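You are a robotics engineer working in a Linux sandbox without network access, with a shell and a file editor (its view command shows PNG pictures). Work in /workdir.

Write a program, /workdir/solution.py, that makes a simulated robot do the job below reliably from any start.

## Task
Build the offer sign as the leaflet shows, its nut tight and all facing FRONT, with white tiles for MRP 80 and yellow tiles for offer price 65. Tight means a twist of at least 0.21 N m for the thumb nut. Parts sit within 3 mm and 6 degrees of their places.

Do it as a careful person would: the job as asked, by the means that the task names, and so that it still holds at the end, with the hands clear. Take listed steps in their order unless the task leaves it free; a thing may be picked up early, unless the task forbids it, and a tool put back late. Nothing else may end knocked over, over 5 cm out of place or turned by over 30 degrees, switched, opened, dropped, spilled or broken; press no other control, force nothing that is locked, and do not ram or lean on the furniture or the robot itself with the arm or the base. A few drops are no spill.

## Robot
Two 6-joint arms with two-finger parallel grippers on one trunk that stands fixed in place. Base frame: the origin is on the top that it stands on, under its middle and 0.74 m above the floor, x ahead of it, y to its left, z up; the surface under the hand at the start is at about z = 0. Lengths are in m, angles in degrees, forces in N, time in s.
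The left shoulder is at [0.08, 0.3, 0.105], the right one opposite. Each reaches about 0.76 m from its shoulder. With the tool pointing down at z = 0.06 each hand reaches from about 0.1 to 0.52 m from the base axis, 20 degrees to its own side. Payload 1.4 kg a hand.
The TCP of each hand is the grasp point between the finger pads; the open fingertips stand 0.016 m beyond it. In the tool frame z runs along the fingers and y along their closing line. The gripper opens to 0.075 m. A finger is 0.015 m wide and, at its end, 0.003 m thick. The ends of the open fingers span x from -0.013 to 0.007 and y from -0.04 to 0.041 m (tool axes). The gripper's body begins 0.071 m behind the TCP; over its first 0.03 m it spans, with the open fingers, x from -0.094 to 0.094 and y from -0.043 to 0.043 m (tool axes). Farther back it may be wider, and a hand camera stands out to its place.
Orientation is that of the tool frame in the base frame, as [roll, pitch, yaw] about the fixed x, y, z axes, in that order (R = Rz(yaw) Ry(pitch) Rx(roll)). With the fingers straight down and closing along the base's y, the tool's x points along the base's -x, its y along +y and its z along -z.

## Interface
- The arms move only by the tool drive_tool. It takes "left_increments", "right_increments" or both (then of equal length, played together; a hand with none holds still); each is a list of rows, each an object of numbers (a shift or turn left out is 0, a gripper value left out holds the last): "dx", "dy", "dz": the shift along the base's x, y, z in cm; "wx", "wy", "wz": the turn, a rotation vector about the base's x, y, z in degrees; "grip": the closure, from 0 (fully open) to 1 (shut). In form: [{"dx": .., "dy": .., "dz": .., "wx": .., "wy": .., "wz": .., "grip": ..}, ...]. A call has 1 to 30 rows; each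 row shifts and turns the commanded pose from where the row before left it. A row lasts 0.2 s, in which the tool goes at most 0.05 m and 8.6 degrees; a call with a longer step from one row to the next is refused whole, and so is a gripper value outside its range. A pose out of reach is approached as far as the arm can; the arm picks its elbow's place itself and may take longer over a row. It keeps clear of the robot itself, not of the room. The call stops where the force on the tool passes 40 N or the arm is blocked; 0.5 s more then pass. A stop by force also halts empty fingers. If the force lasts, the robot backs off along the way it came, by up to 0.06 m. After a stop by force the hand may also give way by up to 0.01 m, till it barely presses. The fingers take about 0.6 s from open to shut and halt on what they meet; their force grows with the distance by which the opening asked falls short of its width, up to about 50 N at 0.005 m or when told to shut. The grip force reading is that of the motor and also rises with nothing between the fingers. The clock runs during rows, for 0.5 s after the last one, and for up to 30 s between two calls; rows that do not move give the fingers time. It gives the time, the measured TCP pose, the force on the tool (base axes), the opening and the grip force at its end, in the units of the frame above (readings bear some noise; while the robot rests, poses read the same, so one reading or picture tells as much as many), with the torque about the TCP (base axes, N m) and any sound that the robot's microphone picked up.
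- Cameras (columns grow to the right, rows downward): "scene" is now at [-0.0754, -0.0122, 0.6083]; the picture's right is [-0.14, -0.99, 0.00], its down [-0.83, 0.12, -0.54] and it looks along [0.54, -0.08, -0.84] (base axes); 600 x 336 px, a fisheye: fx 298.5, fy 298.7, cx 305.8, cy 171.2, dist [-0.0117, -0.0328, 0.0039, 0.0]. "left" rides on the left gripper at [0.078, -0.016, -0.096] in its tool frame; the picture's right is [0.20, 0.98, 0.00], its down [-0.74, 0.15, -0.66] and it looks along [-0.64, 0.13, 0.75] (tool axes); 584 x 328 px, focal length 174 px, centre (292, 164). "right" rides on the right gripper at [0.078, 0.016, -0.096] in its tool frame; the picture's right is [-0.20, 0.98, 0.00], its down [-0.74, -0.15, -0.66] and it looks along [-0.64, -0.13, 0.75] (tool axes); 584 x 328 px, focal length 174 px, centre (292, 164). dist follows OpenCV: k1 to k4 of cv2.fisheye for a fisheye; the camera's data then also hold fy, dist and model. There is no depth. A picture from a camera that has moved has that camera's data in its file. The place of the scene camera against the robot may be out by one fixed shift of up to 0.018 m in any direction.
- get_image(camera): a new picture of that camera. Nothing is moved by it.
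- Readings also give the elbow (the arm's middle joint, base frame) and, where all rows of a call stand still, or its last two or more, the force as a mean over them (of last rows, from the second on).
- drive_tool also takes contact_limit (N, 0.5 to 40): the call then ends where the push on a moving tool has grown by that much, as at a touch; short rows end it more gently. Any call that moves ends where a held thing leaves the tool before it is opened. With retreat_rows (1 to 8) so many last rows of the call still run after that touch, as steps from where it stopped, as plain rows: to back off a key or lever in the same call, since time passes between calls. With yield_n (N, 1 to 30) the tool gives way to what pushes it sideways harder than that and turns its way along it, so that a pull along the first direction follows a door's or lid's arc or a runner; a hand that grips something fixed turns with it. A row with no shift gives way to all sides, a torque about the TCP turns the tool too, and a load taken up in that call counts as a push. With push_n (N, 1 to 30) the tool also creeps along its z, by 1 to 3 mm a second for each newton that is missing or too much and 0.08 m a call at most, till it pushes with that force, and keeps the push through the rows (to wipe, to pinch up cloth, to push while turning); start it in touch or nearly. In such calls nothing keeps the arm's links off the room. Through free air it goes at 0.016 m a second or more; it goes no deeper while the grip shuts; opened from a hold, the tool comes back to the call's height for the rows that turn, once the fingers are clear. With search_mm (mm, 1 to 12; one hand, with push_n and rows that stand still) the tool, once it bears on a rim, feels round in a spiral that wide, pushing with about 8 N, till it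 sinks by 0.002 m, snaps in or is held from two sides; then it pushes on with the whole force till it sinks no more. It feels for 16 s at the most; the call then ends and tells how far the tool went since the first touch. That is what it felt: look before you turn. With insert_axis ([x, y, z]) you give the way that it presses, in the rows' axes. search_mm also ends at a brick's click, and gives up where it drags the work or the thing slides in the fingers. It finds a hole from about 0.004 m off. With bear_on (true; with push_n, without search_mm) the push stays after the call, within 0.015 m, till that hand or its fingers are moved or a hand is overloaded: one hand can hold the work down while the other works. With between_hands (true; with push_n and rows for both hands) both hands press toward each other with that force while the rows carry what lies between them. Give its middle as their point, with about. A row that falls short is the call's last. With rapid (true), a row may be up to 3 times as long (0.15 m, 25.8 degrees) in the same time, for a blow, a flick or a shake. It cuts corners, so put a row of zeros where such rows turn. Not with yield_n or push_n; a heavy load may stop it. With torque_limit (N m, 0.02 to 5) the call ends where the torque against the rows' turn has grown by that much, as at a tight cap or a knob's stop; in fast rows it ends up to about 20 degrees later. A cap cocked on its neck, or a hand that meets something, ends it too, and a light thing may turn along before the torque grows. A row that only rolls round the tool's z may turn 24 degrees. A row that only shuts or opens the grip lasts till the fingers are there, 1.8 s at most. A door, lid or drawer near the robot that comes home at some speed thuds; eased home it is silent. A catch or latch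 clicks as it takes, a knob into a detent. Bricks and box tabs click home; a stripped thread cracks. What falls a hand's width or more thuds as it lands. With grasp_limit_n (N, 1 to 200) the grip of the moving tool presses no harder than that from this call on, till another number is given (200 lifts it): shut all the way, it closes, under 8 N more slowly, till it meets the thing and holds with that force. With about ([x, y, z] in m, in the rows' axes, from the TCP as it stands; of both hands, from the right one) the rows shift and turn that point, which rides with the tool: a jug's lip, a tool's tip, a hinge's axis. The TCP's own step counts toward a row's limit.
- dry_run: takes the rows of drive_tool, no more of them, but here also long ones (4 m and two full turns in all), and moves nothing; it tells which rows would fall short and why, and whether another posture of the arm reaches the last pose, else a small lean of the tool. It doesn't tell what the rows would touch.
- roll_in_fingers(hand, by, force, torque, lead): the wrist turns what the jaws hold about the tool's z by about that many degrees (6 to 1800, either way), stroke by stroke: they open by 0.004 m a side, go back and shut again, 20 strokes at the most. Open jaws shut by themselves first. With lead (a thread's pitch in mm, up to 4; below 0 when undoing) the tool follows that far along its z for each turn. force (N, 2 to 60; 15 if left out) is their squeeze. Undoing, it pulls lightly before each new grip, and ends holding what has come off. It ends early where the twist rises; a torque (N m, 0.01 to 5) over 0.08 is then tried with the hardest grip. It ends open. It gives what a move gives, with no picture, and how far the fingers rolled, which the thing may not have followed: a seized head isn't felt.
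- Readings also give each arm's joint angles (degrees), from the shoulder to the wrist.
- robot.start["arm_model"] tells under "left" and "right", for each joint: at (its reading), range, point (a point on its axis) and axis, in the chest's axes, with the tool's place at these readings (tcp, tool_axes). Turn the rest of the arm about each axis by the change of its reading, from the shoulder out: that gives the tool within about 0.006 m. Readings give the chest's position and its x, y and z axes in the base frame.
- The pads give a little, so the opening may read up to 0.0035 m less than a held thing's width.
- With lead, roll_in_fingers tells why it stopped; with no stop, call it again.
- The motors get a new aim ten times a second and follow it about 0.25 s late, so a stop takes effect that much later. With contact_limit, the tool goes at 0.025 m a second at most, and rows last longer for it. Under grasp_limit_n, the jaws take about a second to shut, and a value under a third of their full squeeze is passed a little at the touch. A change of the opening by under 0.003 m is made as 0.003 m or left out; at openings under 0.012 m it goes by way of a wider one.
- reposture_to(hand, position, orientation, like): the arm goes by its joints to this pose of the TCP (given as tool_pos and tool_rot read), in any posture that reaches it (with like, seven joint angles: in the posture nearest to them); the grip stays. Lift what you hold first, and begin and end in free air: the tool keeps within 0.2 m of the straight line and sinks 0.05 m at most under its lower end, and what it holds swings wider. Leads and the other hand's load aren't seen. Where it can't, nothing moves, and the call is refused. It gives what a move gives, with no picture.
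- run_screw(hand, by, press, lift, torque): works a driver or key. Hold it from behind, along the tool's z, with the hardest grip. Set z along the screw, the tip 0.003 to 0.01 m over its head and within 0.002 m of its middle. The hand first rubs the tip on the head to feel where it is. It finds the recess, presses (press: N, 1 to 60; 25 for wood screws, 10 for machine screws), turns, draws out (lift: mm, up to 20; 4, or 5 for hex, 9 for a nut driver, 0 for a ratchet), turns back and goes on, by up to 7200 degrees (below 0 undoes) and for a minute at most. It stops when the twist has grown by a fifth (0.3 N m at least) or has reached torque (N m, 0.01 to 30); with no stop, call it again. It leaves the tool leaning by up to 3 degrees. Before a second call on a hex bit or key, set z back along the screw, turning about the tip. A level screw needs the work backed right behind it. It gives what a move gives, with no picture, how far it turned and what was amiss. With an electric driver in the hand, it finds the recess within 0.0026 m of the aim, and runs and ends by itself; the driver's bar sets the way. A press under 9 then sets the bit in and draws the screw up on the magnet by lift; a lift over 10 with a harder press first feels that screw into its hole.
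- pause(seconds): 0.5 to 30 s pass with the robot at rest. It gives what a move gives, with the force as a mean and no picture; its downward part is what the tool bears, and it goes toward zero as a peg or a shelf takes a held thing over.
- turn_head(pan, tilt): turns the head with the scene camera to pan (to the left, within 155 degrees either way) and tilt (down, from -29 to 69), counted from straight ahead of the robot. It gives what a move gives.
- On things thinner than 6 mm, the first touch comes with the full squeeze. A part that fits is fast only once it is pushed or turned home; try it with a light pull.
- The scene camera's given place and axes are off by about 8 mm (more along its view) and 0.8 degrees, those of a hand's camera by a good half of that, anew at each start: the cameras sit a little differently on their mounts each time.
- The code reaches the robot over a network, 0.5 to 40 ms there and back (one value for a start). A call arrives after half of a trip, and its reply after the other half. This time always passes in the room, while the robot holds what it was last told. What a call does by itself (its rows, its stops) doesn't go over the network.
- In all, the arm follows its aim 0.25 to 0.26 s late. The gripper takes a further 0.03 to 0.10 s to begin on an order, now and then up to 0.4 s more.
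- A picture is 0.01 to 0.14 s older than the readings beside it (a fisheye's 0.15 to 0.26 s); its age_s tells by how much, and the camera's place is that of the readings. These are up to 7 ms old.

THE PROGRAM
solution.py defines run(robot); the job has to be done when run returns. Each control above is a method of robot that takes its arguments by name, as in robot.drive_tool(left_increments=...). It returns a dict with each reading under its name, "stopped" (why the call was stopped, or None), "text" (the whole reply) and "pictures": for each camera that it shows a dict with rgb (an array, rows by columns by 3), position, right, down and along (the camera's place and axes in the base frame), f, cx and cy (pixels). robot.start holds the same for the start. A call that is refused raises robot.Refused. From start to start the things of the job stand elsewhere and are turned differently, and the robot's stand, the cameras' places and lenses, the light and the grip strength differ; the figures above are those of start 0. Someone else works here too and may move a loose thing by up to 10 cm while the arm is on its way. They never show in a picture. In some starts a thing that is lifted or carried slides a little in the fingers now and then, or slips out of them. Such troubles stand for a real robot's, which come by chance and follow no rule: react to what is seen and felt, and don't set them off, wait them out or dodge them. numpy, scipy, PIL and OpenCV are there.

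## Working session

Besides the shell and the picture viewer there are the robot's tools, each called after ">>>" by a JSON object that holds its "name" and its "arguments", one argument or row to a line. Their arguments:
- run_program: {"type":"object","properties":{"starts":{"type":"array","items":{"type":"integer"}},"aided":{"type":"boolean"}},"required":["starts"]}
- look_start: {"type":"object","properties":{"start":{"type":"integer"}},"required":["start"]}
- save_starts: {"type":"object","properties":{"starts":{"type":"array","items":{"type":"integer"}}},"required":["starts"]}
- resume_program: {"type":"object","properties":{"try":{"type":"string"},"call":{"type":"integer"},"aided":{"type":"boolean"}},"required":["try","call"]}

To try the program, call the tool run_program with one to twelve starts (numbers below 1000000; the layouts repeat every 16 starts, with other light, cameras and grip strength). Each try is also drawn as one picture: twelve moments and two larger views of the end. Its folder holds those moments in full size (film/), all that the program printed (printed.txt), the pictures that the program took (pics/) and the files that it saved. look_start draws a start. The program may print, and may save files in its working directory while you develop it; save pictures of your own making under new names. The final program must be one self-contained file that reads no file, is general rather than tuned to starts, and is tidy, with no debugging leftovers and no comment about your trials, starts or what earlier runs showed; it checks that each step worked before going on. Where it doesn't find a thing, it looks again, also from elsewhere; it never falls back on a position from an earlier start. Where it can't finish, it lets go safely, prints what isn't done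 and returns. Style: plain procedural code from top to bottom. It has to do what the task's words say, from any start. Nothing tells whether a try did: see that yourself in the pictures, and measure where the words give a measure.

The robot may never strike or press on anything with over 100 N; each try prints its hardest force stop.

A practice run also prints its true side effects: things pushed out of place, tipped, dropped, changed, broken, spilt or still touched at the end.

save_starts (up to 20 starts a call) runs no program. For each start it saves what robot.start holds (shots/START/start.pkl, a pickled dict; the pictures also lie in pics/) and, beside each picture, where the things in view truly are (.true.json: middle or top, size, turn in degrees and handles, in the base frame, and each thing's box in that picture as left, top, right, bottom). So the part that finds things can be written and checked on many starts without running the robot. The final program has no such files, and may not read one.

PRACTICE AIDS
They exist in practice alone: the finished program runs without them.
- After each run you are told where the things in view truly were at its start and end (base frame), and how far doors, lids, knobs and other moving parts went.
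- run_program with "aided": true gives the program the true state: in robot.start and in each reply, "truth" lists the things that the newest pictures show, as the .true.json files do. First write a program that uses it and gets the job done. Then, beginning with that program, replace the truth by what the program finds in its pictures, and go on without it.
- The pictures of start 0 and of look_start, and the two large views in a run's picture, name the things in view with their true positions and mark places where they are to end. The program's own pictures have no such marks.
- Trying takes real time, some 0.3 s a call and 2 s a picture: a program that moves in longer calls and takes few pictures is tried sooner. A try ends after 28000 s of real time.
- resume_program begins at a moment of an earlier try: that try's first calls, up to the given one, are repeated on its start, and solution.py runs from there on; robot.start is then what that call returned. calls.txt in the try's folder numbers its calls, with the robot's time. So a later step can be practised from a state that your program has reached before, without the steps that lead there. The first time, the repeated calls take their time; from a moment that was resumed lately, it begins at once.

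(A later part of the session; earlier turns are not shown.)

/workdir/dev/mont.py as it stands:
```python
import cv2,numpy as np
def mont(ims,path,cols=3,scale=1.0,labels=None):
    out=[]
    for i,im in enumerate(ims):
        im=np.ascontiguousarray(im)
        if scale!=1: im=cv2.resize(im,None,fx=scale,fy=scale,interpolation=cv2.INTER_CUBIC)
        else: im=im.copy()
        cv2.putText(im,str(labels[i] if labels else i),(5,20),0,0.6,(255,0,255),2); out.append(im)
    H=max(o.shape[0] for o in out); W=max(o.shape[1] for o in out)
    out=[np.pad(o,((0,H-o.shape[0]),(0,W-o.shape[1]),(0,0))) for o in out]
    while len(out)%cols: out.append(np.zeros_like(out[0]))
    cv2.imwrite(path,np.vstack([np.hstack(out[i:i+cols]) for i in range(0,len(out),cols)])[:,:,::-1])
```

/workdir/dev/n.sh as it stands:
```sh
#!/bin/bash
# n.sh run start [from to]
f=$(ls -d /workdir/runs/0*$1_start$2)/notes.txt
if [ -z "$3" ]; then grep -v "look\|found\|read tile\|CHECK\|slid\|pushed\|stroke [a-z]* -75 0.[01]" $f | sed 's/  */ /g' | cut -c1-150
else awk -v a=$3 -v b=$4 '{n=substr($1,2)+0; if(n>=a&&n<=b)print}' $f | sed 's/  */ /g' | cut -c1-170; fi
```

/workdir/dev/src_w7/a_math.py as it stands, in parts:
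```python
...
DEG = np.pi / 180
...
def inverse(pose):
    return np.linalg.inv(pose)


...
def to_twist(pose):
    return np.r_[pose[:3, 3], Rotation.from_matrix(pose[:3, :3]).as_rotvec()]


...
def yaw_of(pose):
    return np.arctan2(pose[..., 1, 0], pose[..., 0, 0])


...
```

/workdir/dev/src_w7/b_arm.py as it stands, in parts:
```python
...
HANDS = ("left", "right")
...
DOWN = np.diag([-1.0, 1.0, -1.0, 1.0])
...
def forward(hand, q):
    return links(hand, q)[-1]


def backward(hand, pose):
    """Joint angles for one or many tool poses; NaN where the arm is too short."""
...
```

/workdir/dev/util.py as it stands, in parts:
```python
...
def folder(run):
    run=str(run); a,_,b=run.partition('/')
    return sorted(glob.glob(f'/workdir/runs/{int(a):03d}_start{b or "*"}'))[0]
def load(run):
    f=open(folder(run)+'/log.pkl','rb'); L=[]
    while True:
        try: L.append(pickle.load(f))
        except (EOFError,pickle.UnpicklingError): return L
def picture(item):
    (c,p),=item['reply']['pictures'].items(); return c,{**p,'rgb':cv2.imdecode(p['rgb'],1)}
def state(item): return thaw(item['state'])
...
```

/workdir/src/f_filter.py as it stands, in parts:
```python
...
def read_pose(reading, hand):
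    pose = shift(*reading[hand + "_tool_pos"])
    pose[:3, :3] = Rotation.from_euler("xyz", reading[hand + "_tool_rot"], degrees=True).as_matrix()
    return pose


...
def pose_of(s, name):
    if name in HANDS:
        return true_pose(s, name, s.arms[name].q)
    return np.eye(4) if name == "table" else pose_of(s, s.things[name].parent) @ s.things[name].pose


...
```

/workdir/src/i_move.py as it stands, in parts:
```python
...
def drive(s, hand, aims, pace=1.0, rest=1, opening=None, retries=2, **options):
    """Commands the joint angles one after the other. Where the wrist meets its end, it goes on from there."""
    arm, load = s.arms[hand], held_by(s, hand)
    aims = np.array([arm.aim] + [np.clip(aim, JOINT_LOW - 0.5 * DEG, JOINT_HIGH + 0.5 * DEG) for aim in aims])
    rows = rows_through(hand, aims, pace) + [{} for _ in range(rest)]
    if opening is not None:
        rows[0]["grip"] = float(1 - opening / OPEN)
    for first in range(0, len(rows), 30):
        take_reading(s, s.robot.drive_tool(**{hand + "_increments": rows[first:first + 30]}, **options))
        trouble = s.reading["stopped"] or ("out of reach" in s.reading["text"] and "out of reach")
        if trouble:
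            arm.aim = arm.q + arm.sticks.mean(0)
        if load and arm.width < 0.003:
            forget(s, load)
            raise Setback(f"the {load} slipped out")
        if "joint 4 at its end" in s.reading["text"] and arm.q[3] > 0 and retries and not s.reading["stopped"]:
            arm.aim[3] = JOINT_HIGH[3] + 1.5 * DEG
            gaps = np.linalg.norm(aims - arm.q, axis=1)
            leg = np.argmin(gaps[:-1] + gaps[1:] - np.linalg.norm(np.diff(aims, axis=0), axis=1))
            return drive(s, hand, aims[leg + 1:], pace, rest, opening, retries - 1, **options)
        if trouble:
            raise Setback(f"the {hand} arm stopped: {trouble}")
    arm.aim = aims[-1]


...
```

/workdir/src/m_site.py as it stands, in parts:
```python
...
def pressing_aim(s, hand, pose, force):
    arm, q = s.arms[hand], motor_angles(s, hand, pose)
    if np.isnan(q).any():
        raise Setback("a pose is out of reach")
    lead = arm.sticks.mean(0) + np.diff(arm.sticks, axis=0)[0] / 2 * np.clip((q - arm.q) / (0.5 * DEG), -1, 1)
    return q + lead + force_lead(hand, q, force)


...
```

```bash
cd /workdir/dev; grep -h "rail front" ../runs/02[5-8]_*/notes.txt | awk '{print $5,$6,$7}' | sort | uniq -c | head -60; cat > t1.py <<'E'
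from util import *
for run,ns in (('28/25',None),('28/6',None),('28/30',None)):
    L=load(run); N=[int(l.split()[0][1:]) for l in open(folder(run)+'/notes.txt') if 'rail front' in l]
    for it in L:
        if it['n'] in N and it['state']:
            s=state(it); c,p=picture(it)
            v=inverse(pose_of(s,'rail'))@pose_of(s,c+' camera')
            print(run,it['n'],c,(v[:3,3]*1e3).round(),'rail',(pose_of(s,'rail')[:2,3]).round(3),round(yaw_of(pose_of(s,'rail'))/DEG),(s.arms[c].q/DEG).round())
E
python t1.py
```

```text
      2 -1 0 0
      1 -1 0.0868 0.0635
      1 -1 0.106 0.169
      1 -1 0.773 0
      1 -1 0.821 0
     10 1 0 0
      1 1 0.765 0
      1 1 0.863 0
      1 1 0.876 0
      1 1 0.88 0
      1 1 0.885 0
      1 1 0.891 0
      1 1 0.912 0
      1 1 0.932 0
      1 1 0.933 0
      1 1 0.936 0.376
      1 1 0.941 0.323
      1 1 0.944 0.28
      1 1 0.947 0.37
      1 1 0.948 0
      1 1 0.958 0.291
      1 1 0.964 0.549
      1 1 0.969 0.106
28/25 22 right [-13. 203. 135.] rail [ 0.4  -0.28] 89 [ 26. -31. 140.  26.  38. -11.]
28/25 97 right [-28.  36. 185.] rail [ 0.36 -0.37] 89 [-16.  31.  76.  76. -13. -23.]
28/25 103 right [  4.  31. 179.] rail [ 0.36 -0.37] 89 [-13.  31.  78.  73.  11.  -2.]
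28/25 108 right [  2.  43. 228.] rail [ 0.36 -0.37] 89 [ -1.  25.  82.  78.  21. -26.]
28/25 113 right [ 37.  65. 267.] rail [ 0.36 -0.37] 89 [-22.  15.  80.  78. -21.  11.]
28/6 22 right [-40. -52. 229.] rail [ 0.28 -0.07] 0 [ 52.  22.  77.  82.  -4. -29.]
28/6 27 right [-78.  42. 214.] rail [ 0.28 -0.07] 0 [ 35.  -4. 114.  51.  -8.  77.]
28/6 33 left [-30.  58. 239.] rail [ 0.28 -0.07] 0 [-78.  34.  75.  79. -33.  72.]
28/6 39 left [-16.  47. 224.] rail [ 0.28 -0.07] 0 [-71.  45.  44.  81. -18.  50.]
28/6 44 right [  -7. -126.  127.] rail [ 0.28 -0.07] 0 [ 33.   2. 112.  56. -41. -60.]
28/30 22 left [ 92. 105.  84.] rail [ 0.18 -0.2 ] 86 [-84.  19. 103.  10. -24. -27.]
28/30 130 right [  9. -61. 264.] rail [ 0.16 -0.29] 86 [-35.  -9. 118.  80. -32.  34.]
28/30 136 left [ 137. -170.  113.] rail [ 0.16 -0.29] 86 [-66.  37.  73.  40.  37. 106.]
```

```bash
cd /workdir/dev; ./n.sh 28 21 | tail -32; cat lg.py; cat ../src/b_arm.py
```

```text
#282 306s lower left -25.5 [ -0.7 -0.2 -25.8 0.1 0.3 -0. ] F=[ 2.6 -3.9 3.2] T=[0.13, -0.01, -0.05] w=23.4
#283 307s lower left -50.8 [ -1.4 0.2 -51.3 0.2 0.6 -0. ] F=[ 2. -4.4 3.2] T=[0.09, 0.01, -0.01] w=23.4
#284 308s lower left -76.3 [ -0.8 -0.2 -75.3 0.1 0.3 -0.1] F=[ 1.9 -3.4 2.3] T=[0.14, 0.02, 0.01] w=23.4
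#285 309s lower left -100 [ -0.9 0.1 -100.4 -0. 0.3 -0. ] F=[-0.1 -0.2 2.7] T=[0.15, 0.0, 0.04] w=23.4
#286 310s lower left -123 [ 0.4 -0.1 -120. -0. 0. -0. ] F=[ 0.4 -0.1 6.3] T=[0.31, 0.11, 0.01] w=23.4
#291 314s placed column [ 0.1 -0.2 0.4 0.2 0.2 0. ] err [ 2.2 2.3 0.4 -0. ]
#294 318s PICK rail left 1 [ 0. 0. 22.5 0. -7. 0. ]
#300 324s SETBACK the left arm stopped: stopped in row 9 (left hand): the force on the tool passed its limit at 42 N (the readings are from after the 
#302 328s PICK rail left 1 [ 0. 0. 22.5 0. -7. 0. ]
#310 335s lifted left F=[-0.2 -0.8 -5.2] T=[0.0, -0.04, -0.01] w=27.8
#329 378s lined rail [-0.7 -4. -0.7 0.6 -0.9 -0.1] err [2.7 1.7 0.4 0.5]
#341 389s lined rail [ 0.6 0.3 0.3 1.4 -1.5 0. ] err [ 2.7 1.6 0.4 -0.3]
#353 401s lined rail [ 0.2 0.1 -0.7 0.4 -1.2 0.1] err [ 3.2 1.8 0.4 -0.2]
#354 403s dip left [ 1.2 -0.6 -7.7 0.9 0. 0.1] F=[-1.7 4.4 -2.9] T=[-0.08, 0.0, 0.03] w=27.8
#356 406s lower left -16.3 [ 1. -0.1 -15.8 0. -0.5 -0.4] F=[ 1.4 -6.9 2.6] T=[0.12, -0.03, 0.08] w=27.8
#357 408s lower left -24.8 [ 1. -0.3 -16.1 -0.3 -1.4 -0.3] F=[ 0.8 -4.3 6.2] T=[0.16, -0.03, -0.05] w=27.8
#357 408s NOT IN rail [-16.15]
#363 414s lined rail [ 0.1 -0.2 0.6 0.2 0.1 -0.3] err [2.9 1.6 0.5 0.3]
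#365 416s lined rail [ 0.1 -0.2 0.5 0.2 0.1 -0.3] err [2.9 1.6 0.4 0.3]
#366 418s dip left [ 0.9 -0.6 -7.5 0.7 1.5 -0.3] F=[-1.2 4.9 -2.6] T=[-0.07, 0.01, 0.04] w=27.8
#368 421s lower left -48.5 [ 0.3 -0.2 -49. 0.2 0.2 -0.2] F=[ 3.1 -6. 1.9] T=[0.07, 0.1, -0.07] w=27.8
#373 425s placed rail [ 0.4 -0.4 -0.1 0.1 0.1 -0.2] err [ 2.1 1.9 -0. 0.3]
#376 430s PICK nut right 1 [ 0. 0. 19.5 9.6 1.9 -157.2]
#393 440s SETBACK the fingers don't get round the nut
#396 446s PICK nut right 1 [ 0. 0. 19.5 9.6 1.9 -157.2]
#413 455s SETBACK the fingers don't get round the nut
#416 461s PICK nut right 1 [ 0. 0. 19.5 9.6 1.9 -157.2]
#433 470s SETBACK the fingers don't get round the nut
#436 475s PICK nut right 1 [ 0. 0. 19.5 9.6 1.9 -157.2]
#453 484s SETBACK the fingers don't get round the nut
#456 489s PICK nut right 1 [ 0. 0. 19.5 9.6 1.9 -157.2]
#473 498s SETBACK the fingers don't get round the nut
from util import *
L=load(sys.argv[1]); a,b=int(sys.argv[2]),int(sys.argv[3])
for it in L:
    if a<=it['n']<=b and it['name']!='get_image':
        r=it['reply']; A=it['args']; h=A.get('hand') or ('left' if 'left_increments' in A else 'right')
        rows=A.get(h+'_increments',[]); tot=np.array([[x.get(k,0) for k in('dx','dy','dz','wx','wy','wz')] for x in rows]).sum(0)*[10,10,10,1,1,1] if rows else ''
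        ex=[l for l in r['text'].split('\n') if not l.startswith(('left_','right_','time_s','chest','head pan')) and 'joints allow' not in l]
        print(it['n'],h[0],len(rows),tot,'p',np.array(r[h+'_tool_pos'])*1e3,'q',backward(h,read_pose(r,h))/DEG,'F',np.array(r.get(h+'_mean force',r[h+'_wrist_force'])).round(1),r['stopped'] or '',' '.join(ex)[:int(sys.argv[4]) if len(sys.argv)>4 else 150])
from a_math import *
# ---------------------------------------------------------------- arms
# Joints of both arms: azimuth, shoulder, elbow, wrist pitch, wrist lean, roll.

HANDS = ("left", "right")
SIDE = {"left": 1, "right": -1}
OTHER = {"left": "right", "right": "left"}
BASE = {hand: shift(0.06, 0.3 * SIDE[hand], 0.105) for hand in HANDS}
SHOULDER, UPPER_ARM, FOREARM, WRIST = 0.02, 0.264, (0.245, 0.06), 0.074
DOWN = np.diag([-1.0, 1.0, -1.0, 1.0])
TOOL = DOWN @ shift(0.044, 0, 0.1663)
JOINT_LOW = np.array([-120, -50, 12, -80, -70, -117]) * DEG
JOINT_HIGH = np.array([120, 100, 150, 87.3, 70, 117]) * DEG
STICTION = np.array([0.33, 0.8, 0.72, 0.8, 0.52, 0.48]) * DEG

# An arm's errors: base twist, joint offsets, flex under its weight, backlash, play left by the last move.
ARM_SPREAD = np.r_[np.array([10, 4, 2]) * MM, np.array([0.3, 0.4, 0.3, 0.6, 0.6, 0.6, 3, 3, 3]) * DEG,
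                   np.array([0, 0.8, 1, 3, 4, 2]) * DEG, [0.08 * DEG] * 6, [0.1 * DEG] * 6]
ARM_MEAN = np.r_[np.zeros(3), np.array([0, -0.7, 0, 0, 0, 0, 0, 0, 0]) * DEG,
                 np.array([0, 0.8, 1, 3.8, 5, 1]) * DEG, np.array([0.14, 0.05, 0.03, 0.05, 0.08, 0.05]) * DEG, np.zeros(6)]
OFFSET, FLEX, LASH, PLAY = (slice(k, k + 6) for k in (6, 12, 18, 24))


def links(hand, q):
    """Poses of upper arm, forearm, wrist, hand and tool for one row or many rows of joint angles."""
    q = np.moveaxis(q, -1, 0)
    upper = BASE[hand] @ turn(2, q[0]) @ shift(SHOULDER, 0, 0) @ turn(1, q[1])
    fore = upper @ shift(0, 0, UPPER_ARM) @ turn(1, q[2] - np.pi / 2)
    wrist = fore @ shift(FOREARM[0], 0, FOREARM[1]) @ turn(1, q[3] - np.pi / 2)
    stem = wrist @ shift(0, 0, -WRIST) @ turn(0, -q[4])
    return upper, fore, wrist, stem, stem @ turn(2, -q[5]) @ TOOL


def forward(hand, q):
    return links(hand, q)[-1]


def backward(hand, pose):
    """Joint angles for one or many tool poses; NaN where the arm is too short."""
    stem = inverse(BASE[hand]) @ pose @ inverse(TOOL)
    x, y, z = np.moveaxis(stem[..., :3, 3], -1, 0)
    azimuth = np.arctan2(y, x)
    axes = turn(2, -azimuth) @ stem
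    pitch = np.arctan2(axes[..., 0, 2], axes[..., 2, 2])
    out, up = np.hypot(x, y) - SHOULDER + WRIST * np.sin(pitch), z + WRIST * np.cos(pitch)
    length = np.hypot(*FOREARM)
    cosine = (out ** 2 + up ** 2 - UPPER_ARM ** 2 - length ** 2) / (2 * UPPER_ARM * length)
    bend = np.arccos(np.where(np.abs(cosine) < 1, cosine, np.nan))
    shoulder = np.arctan2(out, up) - np.arctan2(length * np.sin(bend), UPPER_ARM + length * np.cos(bend))
    elbow = bend + np.arctan2(FOREARM[1], FOREARM[0])
    return np.stack([azimuth, shoulder, elbow, pitch + np.pi - shoulder - elbow,
                     np.arcsin(np.clip(axes[..., 1, 2], -1, 1)), np.arctan2(-axes[..., 1, 0], axes[..., 1, 1])], -1)


def joint_room(q):
    """Least distance of any joint from its end, negative beyond it."""
    return np.nan_to_num(np.minimum(q - JOINT_LOW, JOINT_HIGH - q).min(-1), nan=-1.0)


def weight_levers(hand, q):
    """Lever arms with which the arm's weight loads each joint."""
    upper, fore, wrist, stem, tool = links(hand, q)
    middle = apply(tool, [-0.03, 0, -0.12])
    levers = [np.zeros(middle.shape[:-1])]
    for link, axis, sign in ((upper, 1, 1), (fore, 1, 1), (wrist, 1, 1), (stem, 0, -1), (stem, 2, -1)):
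        levers.append(sign * np.cross(link[..., :3, axis], middle - link[..., :3, 3])[..., 2] * -1)
    forearm = 0.125 * np.cos(q[..., 1] + q[..., 2] - 104 * DEG)
    levers[1] = levers[1] + forearm + 0.16 * np.sin(q[..., 1])
    levers[2] = levers[2] + forearm
    return np.stack(levers, -1)


def base_error(hand, errors):
    return BASE[hand] @ from_twist(errors[:6]) @ inverse(BASE[hand])


def joint_errors(hand, arm, q):
    errors = arm.errors
    return errors[OFFSET] + errors[FLEX] * weight_levers(hand, q) - errors[LASH] * arm.slack + errors[PLAY]


def true_pose(s, hand, q):
    """Where the tool truly is when the motors read q."""
    arm = s.arms[hand]
    return base_error(hand, arm.errors) @ forward(hand, q + joint_errors(hand, arm, q))


def motor_angles(s, hand, pose):
    """What the motors read when the tool truly is at the pose."""
    arm = s.arms[hand]
    q = backward(hand, inverse(base_error(hand, arm.errors)) @ pose)
    return q - joint_errors(hand, arm, q)


def joint_twists(hand, q):
    """Twist of the tool, in its own frame, for a turn of each joint."""
    upper, fore, wrist, stem, tool = links(hand, q)
    to_tool = inverse(tool)
    joints = ((BASE[hand], 5, 1), (upper, 4, 1), (fore, 4, 1), (wrist, 4, 1), (stem, 3, -1), (stem, 5, -1))
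    return np.stack([sign * adjoint(to_tool @ link)[:, axis] for link, axis, sign in joints], 1)
```

```bash
cd /workdir/dev; python lg.py 28/21 377 394 120 | cut -c1-220; cat > t2.py <<'E'
from util import *
L=load('28/21')
for it in L:
    if 377<=it['n']<=396 and it['state']:
        s=state(it); a=s.arms['right']
        print(it['n'],'q',a.q/DEG,'aim-q',(a.aim-a.q)/DEG,'sticks',a.sticks/DEG, 'rel',to_twist(inverse(pose_of(s,'nut'))@pose_of(s,'right')@DOWN)*U)
E
python t2.py
```

```text
377 r 30 [-164.19  363.82 -206.34  -60.04   33.01  187.25] p [168.8 -94.7 103.6] q [ 79.9  -10.28 120.99  69.84   9.6  -90.2 ] F [-1.   0.2  1.9]  stops so far: 1, the hardest at 42 N
378 r 3 [ -0.12   0.89 -22.87  -0.19   0.05  -0.45] p [169.4 -88.9  80.1] q [ 80.01  -8.57 125.    63.56   9.6  -90.09] F [0.7 0.2 2.6]  stops so far: 1, the hardest at 42 N
380 r 8 [ -2.31  -2.39 -46.39  -0.16   0.94   0.63] p [168.4 -90.1  34.4] q [ 80.14  -5.34 133.13  52.47   9.5  -90.81] F [-1.4  0.2  2.6]  stops so far: 1, the hardest at 42 N
383 r 4 [ 0.86  1.67 -5.85  1.66 -0.34 -0.2 ] p [168.7 -89.1  25.8] q [ 80.1   -5.34 135.29  49.03   9.49 -90.76] F [-0.2  2.7  1.6]  stops so far: 1, the hardest at 42 N
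384 r 3 [-0.25 -0.47 -1.63 -1.58  0.09 -0.42] p [168.3 -90.6  22.9] q [ 80.14  -4.53 135.29  49.13   9.5  -90.67] F [-1.1 -2.3  0.2]  stops so far: 1, the hardest at 42 N
385 r 3 [ 0.07  0.51  2.52  0.46 -0.42  0.02] p [168.4 -91.   23. ] q [ 80.1   -4.53 135.27  49.25   9.5  -90.7 ] F [-1.1 -2.7 -0.8]  stops so far: 1, the hardest at 42 N
386 r 3 [ 0.06 -0.56  0.28 -0.05  0.14 -0.01] p [168.4 -91.1  23. ] q [ 80.09  -4.56 135.29  49.25   9.5  -90.7 ] F [-1.2 -2.3 -0.7]  stops so far: 1, the hardest at 42 N
387 r 3 [ 0.04 -0.4   0.27  0.03  0.11  0.01] p [168.  -92.1  23.2] q [ 80.15  -4.59 135.27  49.58   9.5  -90.79] F [ 0.1 -2.2 -1.3]  stops so far: 1, the hardest at 42 N
388 r 3 [0.06 0.05 0.32 0.09 0.12 0.05] p [168.2 -92.2  23.3] q [ 80.1   -4.59 135.25  49.62   9.5  -90.75] F [-0.8 -1.4 -1.4]  stops so far: 1, the hardest at 42 N
389 r 3 [ 0.05 -0.41  0.27 -0.02  0.14 -0.02] p [168.2 -92.1  23.3] q [ 80.1   -4.57 135.23  49.61   9.5  -90.74] F [-0.4 -1.7 -0.8]  stops so far: 1, the hardest at 42 N
390 r 3 [ 0.05 -0.39  0.28 -0.01  0.13 -0.01] p [169.  -93.4  23.1] q [ 79.84  -4.53 135.24  49.77   9.51 -90.67] F [-1.3 -0.8 -1.7]  stops so far: 1, the hardest at 42 N
391 r 3 [-1.55  0.49  0.16  0.02  0.14  0.43] p [168.9 -93.   23.1] q [ 79.82  -4.52 135.2   49.76   9.41 -90.9 ] F [-0.6  1.1 -1.6]  stops so far: 1, the hardest at 42 N
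392 r 3 [-0.11 -0.8   0.24  0.08  0.2  -0.6 ] p [168.8 -93.3  23.1] q [ 79.83  -4.56 135.24  49.78   9.41 -90.78] F [-0.5  1.3 -1.7]  stops so far: 1, the hardest at 42 N
393 r 3 [ 0.01 -0.43  0.29  0.05  0.1  -0.02] p [168.8 -93.5  23.2] q [ 79.82  -4.61 135.26  49.81   9.41 -90.79] F [-0.2  1.5 -2. ]  stops so far: 1, the hardest at 42 N
394 r 30 [ 182.06 -308.29  264.51   84.08   -8.03 -155.8 ] p [ 343.3 -401.5  284.2] q [-17.22 -13.61  86.15  65.89   1.37 -11.95] F [-4.2  0.7 -6.1]  stops so far: 1, the hardest at 42 N
379 q [ 80.01  -8.57 125.    63.56   9.6  -90.09] aim-q [-2.23 -1.44  1.04 -0.2  -0.84 -3.  ] sticks [[ 0.08 -1.47 -0.58 -1.26 -0.38 -0.62]
 [ 0.74  0.21  0.8  -0.14  0.77  0.29]] rel [ -10.12    4.56   75.56   11.46    2.82 -157.62]
381 q [ 80.14  -5.34 133.13  52.47   9.5  -90.81] aim-q [-2.55 -1.81  1.36 -0.19 -1.64 -3.11] sticks [[ 0.08 -1.47 -0.58 -1.26 -0.38 -0.62]
 [ 0.74  0.21  0.8  -0.14  0.77  0.29]] rel [  -8.44    2.6    29.97   11.44    2.25 -156.98]
382 q [ 80.14  -5.34 133.13  52.47   9.5  -90.81] aim-q [-2.55 -1.81  1.36 -0.19 -1.64 -3.11] sticks [[ 0.08 -1.47 -0.58 -1.26 -0.38 -0.62]
 [ 0.74  0.21  0.8  -0.14  0.77  0.29]] rel [  -9.27    2.61   29.72   11.4     2.2  -156.77]
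396 q [-30.46 -11.13  81.81  65.63  -1.05  -0.26] aim-q [ 0.21  1.34 -2.39 -1.71  0.66  0.46] sticks [[-0.02 -0.97 -1.08 -1.08  0.12 -0.82]
 [ 0.88  0.71  0.3   0.52  1.27  0.33]] rel [ 340.73 -173.36  295.85    7.81  -42.73    2.64]
```

```bash
cd /workdir/dev; cat > t2.py <<'E'
from util import *
run,h=sys.argv[1],sys.argv[2]
L=load(run); last=None
for it in L:
    r=it['reply']
    if it['name']!='get_image' and (r.get('stopped') or 'out of reach' in r.get('text','') or 'at its end' in r.get('text','')): print(it['n'],'STOP',[k for k in it['args'] if 'incr' in k],r['text'][:300].replace('\n',' '))
    if it['state'] and int(sys.argv[3])<=it['n']<=int(sys.argv[4]):
        s=state(it); a=s.arms[h]
        if last is None or np.abs(a.q-last).max()>0.1:
            d=(forward(h,a.aim)-forward(h,a.q))[:3,3]*1e3
            print(it['n'],'q',(a.q/DEG).round(),'aim-q',((a.aim-a.q)/DEG).round(1),'mid',(a.sticks.mean(0)/DEG).round(1),'d',d.round())
            last=a.q
E
python t2.py 28/21 right 200 420
```

```text
201 q [  48.   32.   69.   78.    2. -105.] aim-q [-0.4  1.7 -0.5  0.2 -0.6 -0.6] mid [ 0.   0.2 -0.4  0.  -0.  -0. ] d [  1.   0. -10.]
221 q [ 81.  20.  70.  87.   4. -72.] aim-q [-0.1 -0.9 -1.6  0.7 -0.  -0.4] mid [ 0.   0.2 -0.4  0.  -0.  -0. ] d [ 1.  1. 12.]
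223 q [-30. -10.  80.  65.  -0.  -0.] aim-q [-0.2 -0.7  0.5 -0.9 -0.5  0.8] mid [ 0.1  0.2 -0.3 -0.2  0.   0.1] d [1. 1. 3.]
257 q [ 25. -21. 124.  80. -38.  45.] aim-q [ 0.5 -0.4  0.9  0.3 -1.2  0.8] mid [ 0.1  0.3 -0.  -0.2 -0.3  0.3] d [-6.  1.  0.]
294 q [-31.  -9.  80.  65.  -1.  -0.] aim-q [ 0.4  0.5 -1.  -1.2  1.2 -0. ] mid [ 0.4 -0.  -0.1 -0.4  0.2  0.3] d [ 5. -5.  6.]
300 STOP ['left_increments'] time_s: 489.3 left_tool_pos: [0.208, 0.3987, 0.0642] left_tool_rot: [-177.9, 5.6, -49.1] left_wrist_force: [-0.2, -1.6, 5.1] left_mean force: [-8.01, -7.21, 38.69] left_ft_torque: [0.38, -0.09, 0.02] left_width: 0.0522 left_gripper_force: 0.1 left_joint angles: [-42.6, -22.6, 0.0, 135.7, 64.6, 95.5,
315 q [107. -32. 100.  68.  21.  -9.] aim-q [-1.  -1.7  1.3 -1.5  0.3 -2.1] mid [ 0.4 -0.5  0.2 -0.7  0.2 -0.2] d [ 7. -1.  3.]
376 q [-30. -11.  81.  66.  -1.  -0.] aim-q [ 0.3 -0.6  0.2 -2.3  0.9  0.4] mid [ 0.4 -0.1 -0.1 -1.2  0.2 -0.2] d [ 5. -3.  7.]
379 q [ 80.  -9. 125.  64.  10. -90.] aim-q [-2.2 -1.4  1.  -0.2 -0.8 -3. ] mid [ 0.4 -0.6  0.1 -0.7  0.2 -0.2] d [ 6. -5. -0.]
381 q [ 80.  -5. 133.  52.  10. -91.] aim-q [-2.6 -1.8  1.4 -0.2 -1.6 -3.1] mid [ 0.4 -0.6  0.1 -0.7  0.2 -0.2] d [ 4. -6. -1.]
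396 q [-30. -11.  82.  66.  -1.  -0.] aim-q [ 0.2  1.3 -2.4 -1.7  0.7  0.5] mid [ 0.4 -0.1 -0.4 -0.3  0.7 -0.2] d [11. -7. 12.]
399 q [ 80.  -9. 125.  64.  10. -90.] aim-q [-2.1 -1.3  0.7  0.1 -0.9 -2.6] mid [ 0.4 -0.1 -0.2  0.2  0.7 -0.2] d [ 5. -5.  0.]
401 q [ 80.  -5. 133.  53.  10. -90.] aim-q [-2.8 -1.8  1.1  0.1 -1.9 -3.6] mid [ 0.4 -0.1 -0.2  0.2  0.7 -0.2] d [ 4. -6. -1.]
416 q [-30. -10.  81.  67.  -1.  -1.] aim-q [ 0.2  1.1 -2.1 -2.   0.7  0.7] mid [ 0.5  0.1 -0.7  0.1  1.  -0.2] d [11. -7. 12.]
419 q [ 81.  -8. 124.  64.  10. -91.] aim-q [-2.5 -1.6  1.1 -0.2 -0.8 -2.4] mid [ 0.5  0.1 -0.2  0.4  1.  -0.2] d [ 6. -6.  0.]
```

```bash
cd /workdir/dev; python lg.py 28/21 250 294 400 | grep "^[0-9]* r" | cut -c1-500; python - <<'E'
from util import *
import collections
C=collections.Counter()
for r in (3,4,6,7,15,18,21,24,25,26,28,30):
    for it in load(f'28/{r}'):
        for l in it['reply'].get('text','').split('\n'):
            if not l.startswith(('left_','right_','time_s','chest','head pan')): C[re.sub(r'-?\d+\.?\d*','N',l)[:260]]+=1
for k,v in C.most_common(30): print(v,k)
E
```

```text
256 r 16 [-213.33  334.91 -135.03   48.82   58.3    31.46] p [ 131.6 -127.2  171.6] q [ 24.64 -20.85 123.82  80.08 -38.22  44.71] F [ 4.6 -0.3  2.2]  
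293 r 16 [ 218.99 -341.18  132.28  -49.6   -57.66  -30.83] p [ 339.6 -462.3  298.2] q [-30.6   -9.33  80.25  65.39  -0.94  -0.14] F [-3.7  2.5 -6.4]  
4263 right joints allow a turn about the tool's z of: [N, N]
2058 taken
1937 left joints allow a turn about the tool's z of: [N, N]
1259 stops so far: N
134 stops so far: N, the hardest at N N
1 right hand out of reach, approached as far as the arm can: row N (row N: joint N at its end (N is at the shoulder); short by N m and N degrees)
1 stopped in row N (left hand): the arm was blocked (hand on something outside); the commanded pose is now the measured one
1 stopped in row N (left hand): the force on the tool passed its limit at N N (the readings are from after the stop); the commanded pose is now the measured one
1 stopped in row N (right hand): the arm was blocked (hand on something outside); the commanded pose is now the measured one
```

```bash
cd /workdir/dev; grep -n "SETBACK" ../runs/028_start7/notes.txt ../runs/028_start24/notes.txt | cut -c1-140; grep -B12 -m1 "SETBACK" ../runs/028_start7/notes.txt | sed 's/  */ /g' | cut -c1-170;  grep -B12 -m1 "SETBACK" ../runs/028_start24/notes.txt | sed 's/  */ /g'| cut -c1-170; grep -h -A1 "PUSH\|^#[0-9]* [0-9]*s foot" ../runs/028_start*/notes.txt | grep "PUSH\|foot err" | sed 's/  */ /g' | cut -c1-130 | head -70
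```

```text
../runs/028_start7/notes.txt:85:#118 156s SETBACK the left arm stopped: stopped in row 4 (left hand): the arm was blocked (hand on something
../runs/028_start24/notes.txt:54:#63 110s SETBACK the right arm stopped: stopped in row 4 (right hand): the arm was blocked (hand on somethi
../runs/028_start24/notes.txt:142:#245 280s SETBACK the fingers don't get round the rail
../runs/028_start24/notes.txt:147:#262 291s SETBACK the fingers don't get round the rail
../runs/028_start24/notes.txt:278:#598 602s SETBACK the nut doesn't go in
#98 143s look scene foot:0.85 rail:0.96 rack:0.90 stan:0.82 nut:1.00 colu:1.00
#98 145s PUSH left [ 44.4 74.1 20. 0. 0. -45. ] [-16.4 -45. 0. 0. 0. -40. ]
#100 147s look left foot:0.89 rack:1.00 stan:0.98 head:0.82 t0:0.89 t3:0.71 t4:0.53
#102 148s look left foot:0.80 rack:1.00 stan:0.97 head:0.95 t3:0.82
#110 151s pushed left F=[-4. 7.8 1.1] T=[-0.07, -0.03, 0.09] w=3.0 1 0 2.5 [ 6.46 -11.44 -3.2 ]
#111 152s pushed left F=[-2.8 8.1 1.9] T=[-0.07, 0.01, 0.1] w=3.0 1 0 4.93 [ 6.16 -10.95 -3.28]
#112 152s pushed left F=[-3.7 10.3 2.4] T=[-0.05, -0.03, 0.1] w=2.7 1 0 7.24 [ 5.84 -10.47 -3.39]
#113 153s pushed left F=[-2.6 10.3 3.3] T=[0.1, -0.02, 0.08] w=2.7 1 0 9.46 [ 5.24 -10.08 -3.36]
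#114 154s pushed left F=[-2.3 11. 4.1] T=[0.16, 0.03, 0.05] w=2.7 1 0 11.6 [ 4.92 -9.85 -3.29]
#115 154s pushed left F=[-2.9 13.9 4.5] T=[0.18, 0.0, 0.03] w=2.4 1 0 13.6 [ 4.48 -9.35 -3.44]
#116 155s pushed left F=[-3. 15.4 5.7] T=[0.1, -0.23, 0.02] w=2.4 1 0 15.5 [ 3.81 -8.4 -3.24]
#117 155s pushed left F=[-4.4 17.3 6.2] T=[0.18, 0.0, 0.08] w=2.2 1 0 17 [ 3.23 -7.35 -3.8 ]
#118 156s SETBACK the left arm stopped: stopped in row 4 (left hand): the arm was blocked (hand on something outside); the commanded pose is now the measured one
#48 94s look left foot:0.92 rail:1.00 rack:0.95 t0:0.93 t1:0.76 t2:1.00
#48 94s foot foot err [-6.4 1.9 0. 0.2] [ 2.1 0.1 0. -0. -0. 6.7]
#50 96s look scene foot:0.95 rail:0.98 rack:0.98 stan:0.96 nut:1.00 colu:1.00
#50 100s PUSH right [-44.4 -74.1 20. 0. 0. 135. ] [ 16.4 45. 0. -0. -0. -40. ]
#52 103s look right foot:1.00 rail:1.00 stan:0.93 head:0.98 nut:0.93
#54 104s look right foot:0.91 rail:1.00 stan:0.80 head:1.00
#57 106s pushed right F=[-2.5 -8.3 -0.8] T=[0.08, 0.03, 0.09] w=3.2 1 0 2.5 [ 6.29 15.42 -0.12]
#58 107s pushed right F=[-1.8 -5. -1.3] T=[-0.01, 0.01, 0.0] w=3.2 1 0 5 [ 5.84 14.85 -0.25]
#59 107s pushed right F=[-2. -5.8 -0.9] T=[-0.08, 0.16, -0.02] w=3.2 1 0 7.5 [ 5.43 14.4 -0.39]
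#60 108s pushed right F=[-4.1 -7.3 0.2] T=[0.06, -0.04, -0.01] w=2.8 1 0 10 [ 4.44 13.09 -0.89]
#61 108s pushed right F=[ -6.1 -11.7 1.3] T=[0.17, -0.06, 0.11] w=2.8 1 0 12.3 [ 3.49 11.82 -1.14]
#62 109s pushed right F=[ -6.6 -11.9 2. ] T=[-0.06, 0.13, -0.01] w=2.8 1 0 14 [ 1.88 8.6 -1.78]
#63 110s SETBACK the right arm stopped: stopped in row 4 (right hand): the arm was blocked (hand on something outside); the commanded pose is now the measured one
#23 67s PUSH right [-57.4 71.2 20. 0. 0. 75. ] [ 16.4 -45. 0. 0. -0. 40. ]
#48 89s foot foot err [14.3 3. 0.1 -0.2] [-2.8 -5.6 0. 0. -0. 1.7]
#50 96s PUSH right [ 45.7 -72.8 21.1 -4.7 11.4 44.8] [-10. 36.1 0. 0. 0. 31. ]
#78 117s foot foot err [14.9 3.2 0. -0.1] [-1.6 -0.9 -0. -0. -0. -7.8]
#96 140s foot foot err [14.8 2.3 0. 0.4] [ 0.8 5.3 -0. 0. 0. -15.5]
#98 143s PUSH right [-57.4 71.2 20. 0. 0. 75. ] [ 2.5 -18.7 0. 0. 0. 15.5]
#123 158s foot foot err [14.3 3.2 0. 0.4] [-1.1 1.2 0. 0. 0. -2.4]
#144 179s foot foot err [14.1 1.7 0. 0.5] [ 0.8 -1.4 0. -0. -0. 0. ]
#23 58s PUSH right [ -41.7 71.4 20. -0. -0. -150. ] [ 16.4 -45. 0. -0. 0. 40. ]
#59 88s foot foot err [16.6 -0.1 0. 0. ] [ 1.2 1.7 0. -0. -0. -10.8]
#61 97s PUSH right [ 50. -71.8 20. -0. -0. -150. ] [-14.5 42.6 0. 0. 0. 37.5]
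#86 115s foot foot err [16.3 0.5 0. 0.1] [ 2. 1.7 -0. -0. -0. -2.4]
#44 92s PUSH right [ -41.7 71.4 20. -0. -0. -150. ] [ 16.4 -45. 0. -0. -0. 40. ]
#76 113s foot foot err [3.7 1.8 0. 0.5] [-1.3 1.7 0. 0. 0. -7.4]
#78 118s PUSH right [ 47.7 -70.7 20. -0. -0. -165. ] [-16.4 45. -0. -0. 0. 40. ]
#102 133s foot foot err [3.2 2.9 0. 0.2] [ 1.4 2.4 0. 0. -0. -4.3]
#104 139s PUSH right [-50. 71.8 20. 0. 0. 30. ] [ 16.4 -45. 0. 0. 0. 40. ]
#131 155s foot foot err [3.2 2.1 0. 0.3] [ 0. 1.6 0. -0. 0. -5.8]
#133 159s PUSH right [ 44.4 -74.1 20. 0. 0. 45. ] [-16.4 45. -0. -0. 0. 40. ]
#157 176s foot foot err [ 2.3 2.8 0. -0.3] [ 3.4 5.2 -0. -0. -0. -6.7]
#221 249s foot foot err [ 2.2 1.6 0. -0.5] [-0.1 -0.8 -0. 0. -0. 9.8]
#223 255s PUSH left [ 47.5 69.2 20. 0. 0. -15. ] [ -1. -12. 0. -0. 0. -9.9]
#244 269s foot foot err [ 2.4 1.6 0. -0.2] [ 0.1 -0.6 0. -0. 0. -0. ]
#23 73s PUSH left [ 41.7 71.4 20. 0. 0. -30. ] [-16.4 -45. 0. 0. -0. -40. ]
#48 94s foot foot err [-6.4 1.9 0. 0.2] [ 2.1 0.1 0. -0. -0. 6.7]
#50 100s PUSH right [-44.4 -74.1 20. 0. 0. 135. ] [ 16.4 45. 0. -0. -0. -40. ]
#69 124s PUSH right [-44.4 -74.1 20. 0. 0. 135. ] [ 16.4 45. 0. 0. -0. -40. ]
#94 148s foot foot err [-7.5 1.4 0.1 -0.4] [-2.2 4.9 -0. -0. 0. 4.7]
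#120 174s foot foot err [-8. 1.3 0. 0.3] [ 0.8 -0.8 -0.1 -0. -0. -3.3]
#23 63s PUSH right [ -52.2 73.9 21.1 -12.6 -7.3 -119.5] [ 5.1 -26.2 0. -0. 0. 22. ]
#44 81s foot foot err [ 1.4 -0.6 0. -0.2] [-1.1 0.2 0. -0. -0. -2.2]
#46 87s PUSH left [ 65.9 -67.6 21.5 0. 24. 0. ] [-5.1 26.2 0. 0. -0. 22. ]
#65 104s foot foot err [ 1.2 -1.8 0. -0. ] [ 2.1 1.9 -0. 0. -0. 1.6]
#68 110s PUSH right [ 47.7 -70.7 20. -0. -0. -165. ] [-4. 23.4 0. 0. 0. 19.6]
#86 123s foot foot err [-0.5 -2.1 0. -0.3] [ 1.4 6.6 0. 0. -0. 3.3]
#40 87s foot foot err [-2.7 -2.9 0. -0.1] [-0.5 -0.5 -0. -0. 0. 0.2]
#23 66s PUSH left [ 47.7 -70.7 20. -0. -0. -165. ] [-16.4 45. 0. -0. 0. 40. ]
#25 85s PUSH left [ 47.7 -70.7 20. -0. -0. -165. ] [-16.4 45. 0. -0. -0. 40. ]
#27 97s PUSH left [ 47.7 -70.7 20. -0. -0. -165. ] [-16.4 45. -0. 0. -0. 40. ]
#29 104s PUSH left [ 47.7 -70.7 20. -0. -0. -165. ] [-16.4 45. 0. -0. -0. 40. ]
#31 120s PUSH left [ 47.7 -70.7 20. -0. -0. -165. ] [-16.4 45. -0. 0. -0. 40. ]
#23 67s PUSH right [-60.2 69.1 20. 0. 0. 180. ] [ 12.3 -39.7 -0. 0. -0. 34.5]
#49 88s foot foot err [ 8.5 -1.5 0. -0.5] [-2.9 0.7 0. -0. -0. -0.9]
#23 81s PUSH right [-52.4 -70.5 21.5 -6.3 -23.4 -29.6] [ 5.1 26.2 0. -0. -0. -22. ]
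#43 97s foot foot err [0.4 0. 0. 0.3] [ 2.3 -1.1 0. -0. 0. 4.2]
#45 103s PUSH right [-47.7 -70.7 20. 0. 0. -15. ] [ 16.4 45. 0. -0. -0. -40. ]
#70 120s foot foot err [-0.6 -0.7 0. 0.4] [ 0.5 2.5 0. -0. 0. 4. ]
#72 126s PUSH right [-52.2 -73.9 21.1 12.6 -7.3 119.5] [ 9.9 35.9 -0. 0. 0. -30.9]
#102 144s foot foot err [-2.7 -1.6 0. -0.3] [-1.5 7.1 0. 0. 0. -2.9]
#166 214s foot foot err [-2.6 -1.4 0. -0.2] [-0.2 0.6 -0. 0. -0. 3.1]
#208 280s foot foot err [-3.5 -0.7 0. 0.5] [ 2.3 2.6 -0. 0. 0. 1.6]
#23 67s PUSH right [ -44.4 74.1 20. -0. -0. -135. ] [ 16.4 -45. -0. -0. -0. 40. ]
#46 88s foot foot err [ 2.4 -3.5 -0. 0.3] [-6.8 0.8 0. -0. -0. -2.4]
#48 94s PUSH right [ 52.5 -72.3 20. -0. -0. -135. ] [-16.4 45. 0. -0. -0. 40. ]
#71 109s foot foot err [ 4.5 -3.2 -0. 0.6] [ 3.2 -0.9 0. 0. -0. -2.7]
#73 115s PUSH right [-60.2 69.1 20. 0. 0. 180. ] [ 9.4 -35. 0. -0. 0. 30. ]
#102 132s foot foot err [ 3.5 -3.8 0. -0. ] [-1.2 0.7 0. 0. 0. -2.4]
#122 153s foot foot err [ 3.1 -4.3 0. 0.3] [-1.5 2.4 -0. 0. -0. 0.2]
#45 105s PUSH left [-60.2 69.1 20. 0. 0. 180. ] [ 16.4 -45. -0. 0. 0. 40. ]
#70 122s foot foot err [ 1.6 -3.6 0. 0.1] [-1.8 -0.5 0. 0. 0. -1.4]
#72 126s PUSH left [ 44.4 -74.1 20. 0. 0. 45. ] [-16.4 45. 0. -0. -0. 40. ]
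#99 144s foot foot err [ 1.3 -2.6 0. 0.1] [-0.3 3. -0. -0. -0. -6.2]
#101 148s PUSH left [-55. 72.1 20. 0. 0. 60. ] [ 5.1 -26.2 -0. 0. -0. 22. ]
#123 162s foot foot err [ 0.1 -2.5 0. -0.1] [-3.2 1.5 0. 0. -0. -2.2]
#125 164s PUSH left [ 47.5 -69.2 20. 0. 0. 15. ] [-2.3 17.8 0. -0. -0. 14.7]
#151 179s foot foot err [-1.5 -3. 0. -0.7] [0.2 8.3 0. 0. 0. 5.8]
#179 206s foot foot err [-0.5 -3.5 0. 0.3] [ 2.1 1.4 -0. 0. -0. 7.9]
#45 98s PUSH left [ 51.1 71.2 21.1 15.7 -4.2 149.3] [-16.4 -45. -0. 0. 0. -40. ]
#69 118s foot foot err [-11.7 2.1 0.1 -0. ] [ 1.7 -1.2 0. 0. -0. 6.9]
#71 124s PUSH left [-57.4 -71.2 20. 0. 0. -75. ] [ 16.4 45. 0. -0. -0. -40. ]
```

```bash
cd /workdir/dev; cat > t3.py <<'E'
from util import *
# integrate commands, list largest leads
res=[]
for r in (3,4,6,7,15,18,21,24,26,30):
    L=load(f'28/{r}'); cmd={}
    N=set(int(l.split()[0][1:]) for l in open(folder(f'28/{r}')+'/notes.txt') if ' pushed ' in l or 'blocked' in l)
    prev=None
    for it in L:
        if it['state']:
            s=state(it); cmd={h:forward(h,s.arms[h].aim) for h in HANDS}
        if it['name']=='drive_tool' and cmd:
            for h in HANDS:
                for row in it['args'].get(h+'_increments',[]):
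                    v=np.array([row.get(k,0) for k in('dx','dy','dz','wx','wy','wz')])
                    P=cmd[h].copy(); P[:3,3]+=v[:3]/100; P[:3,:3]=Rotation.from_rotvec(v[3:],degrees=True).as_matrix()@P[:3,:3]; cmd[h]=P
                if h+'_increments' in it['args'] and it['n'] in N:
                    M=read_pose(it['reply'],h); d=to_twist(inverse(M)@cmd[h])
                    dq=(backward(h,cmd[h])-backward(h,M))/DEG
                    mv=np.linalg.norm((M-read_pose(prev,h))[:3,3])*1e3
                    res.append((np.linalg.norm(d[:3])*1e3,np.linalg.norm(d[3:])/DEG,r,it['n'],len(it['args'][h+'_increments']),mv,dq,np.linalg.norm(it['reply'].get(h+'_mean force',[0])),it['reply']['stopped']))
            prev=it['reply']
res.sort(key=lambda x:-x[0])
for x in res[:22]+[x for x in res if x[-1]]: print('%.0f mm %.1f deg'%x[:2],x[2:5],'moved %.1f'%x[5],x[6].round(1),'F %.0f'%x[7],x[8])
E
python t3.py | cut -c1-150
```

```text
126 mm 28.7 deg (7, 118, 4) moved 3.6 [ -1.4   0.1  -3.1 -24.4   9.   -2.8] F 19 stopped in row 4 (left hand): the arm was blocked (hand on something 
125 mm 28.3 deg (4, 40, 3) moved 1.1 [  0.9   0.1  -3.5 -24.2  -6.6   2.4] F 19 None
120 mm 27.1 deg (4, 39, 3) moved 0.8 [  0.8  -0.   -3.4 -23.   -6.3   2.2] F 18 None
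119 mm 26.6 deg (24, 63, 4) moved 1.3 [  0.1  -0.5  -3.6 -22.3   1.4  -2.2] F 15 stopped in row 4 (right hand): the arm was blocked (hand on something
116 mm 25.7 deg (21, 147, 3) moved 1.9 [ -1.7   0.1  -3.3 -21.    6.8   2.3] F 16 None
116 mm 24.4 deg (21, 148, 6) moved 21.1 [ -1.5   1.6  -4.2 -20.8   5.    1.9] F 23 None
116 mm 26.3 deg (7, 117, 4) moved 1.5 [ -1.3  -0.1  -3.2 -21.7   8.7  -2.6] F 19 None
114 mm 24.9 deg (30, 89, 4) moved 4.9 [  0.7   0.2  -3.4 -21.3  -1.2  -1.7] F 17 None
114 mm 25.5 deg (4, 38, 4) moved 1.2 [  0.7   0.1  -3.4 -21.6  -5.9   2. ] F 19 None
111 mm 24.6 deg (21, 146, 4) moved 2.8 [ -1.7  -0.1  -3.3 -19.8   6.5   2.2] F 16 None
110 mm 24.0 deg (30, 88, 4) moved 2.7 [  0.7   0.3  -3.4 -20.5  -1.8  -1.6] F 16 None
110 mm 23.6 deg (7, 139, 5) moved 10.6 [ -2.    1.5  -4.2 -19.3   8.7  -1.6] F 23 None
109 mm 23.0 deg (7, 138, 5) moved 4.2 [ -1.8   1.8  -4.4 -19.2   7.4  -1.5] F 23 None
109 mm 23.7 deg (7, 137, 6) moved 16.9 [ -1.3   1.   -4.  -19.6   7.5  -1.3] F 22 None
108 mm 22.8 deg (21, 149, 9) moved 16.7 [ -1.2   1.5  -4.  -19.9   2.8   1.4] F 22 None
107 mm 24.1 deg (7, 136, 3) moved 1.5 [ -0.9  -0.2  -3.5 -19.3   7.3  -2.2] F 16 None
107 mm 23.9 deg (24, 62, 4) moved 3.8 [  0.1  -0.7  -3.4 -19.7   1.   -2.3] F 14 None
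107 mm 23.1 deg (7, 140, 5) moved 14.2 [ -2.1   1.6  -4.1 -18.4   9.9  -1.4] F 23 None
106 mm 23.6 deg (4, 37, 4) moved 1.4 [  0.7   0.2  -3.4 -19.8  -5.4   1.8] F 18 None
106 mm 22.6 deg (6, 93, 5) moved 11.1 [  2.6   2.   -3.5 -19.   -9.3   1.9] F 24 None
105 mm 22.6 deg (6, 92, 5) moved 9.0 [  2.3   1.9  -3.4 -19.6  -8.1   1.7] F 23 None
105 mm 23.9 deg (7, 116, 4) moved 1.2 [ -1.2  -0.1  -3.  -19.6   8.   -2.3] F 17 None
126 mm 28.7 deg (7, 118, 4) moved 3.6 [ -1.4   0.1  -3.1 -24.4   9.   -2.8] F 19 stopped in row 4 (left hand): the arm was blocked (hand on something 
119 mm 26.6 deg (24, 63, 4) moved 1.3 [  0.1  -0.5  -3.6 -22.3   1.4  -2.2] F 15 stopped in row 4 (right hand): the arm was blocked (hand on something
```

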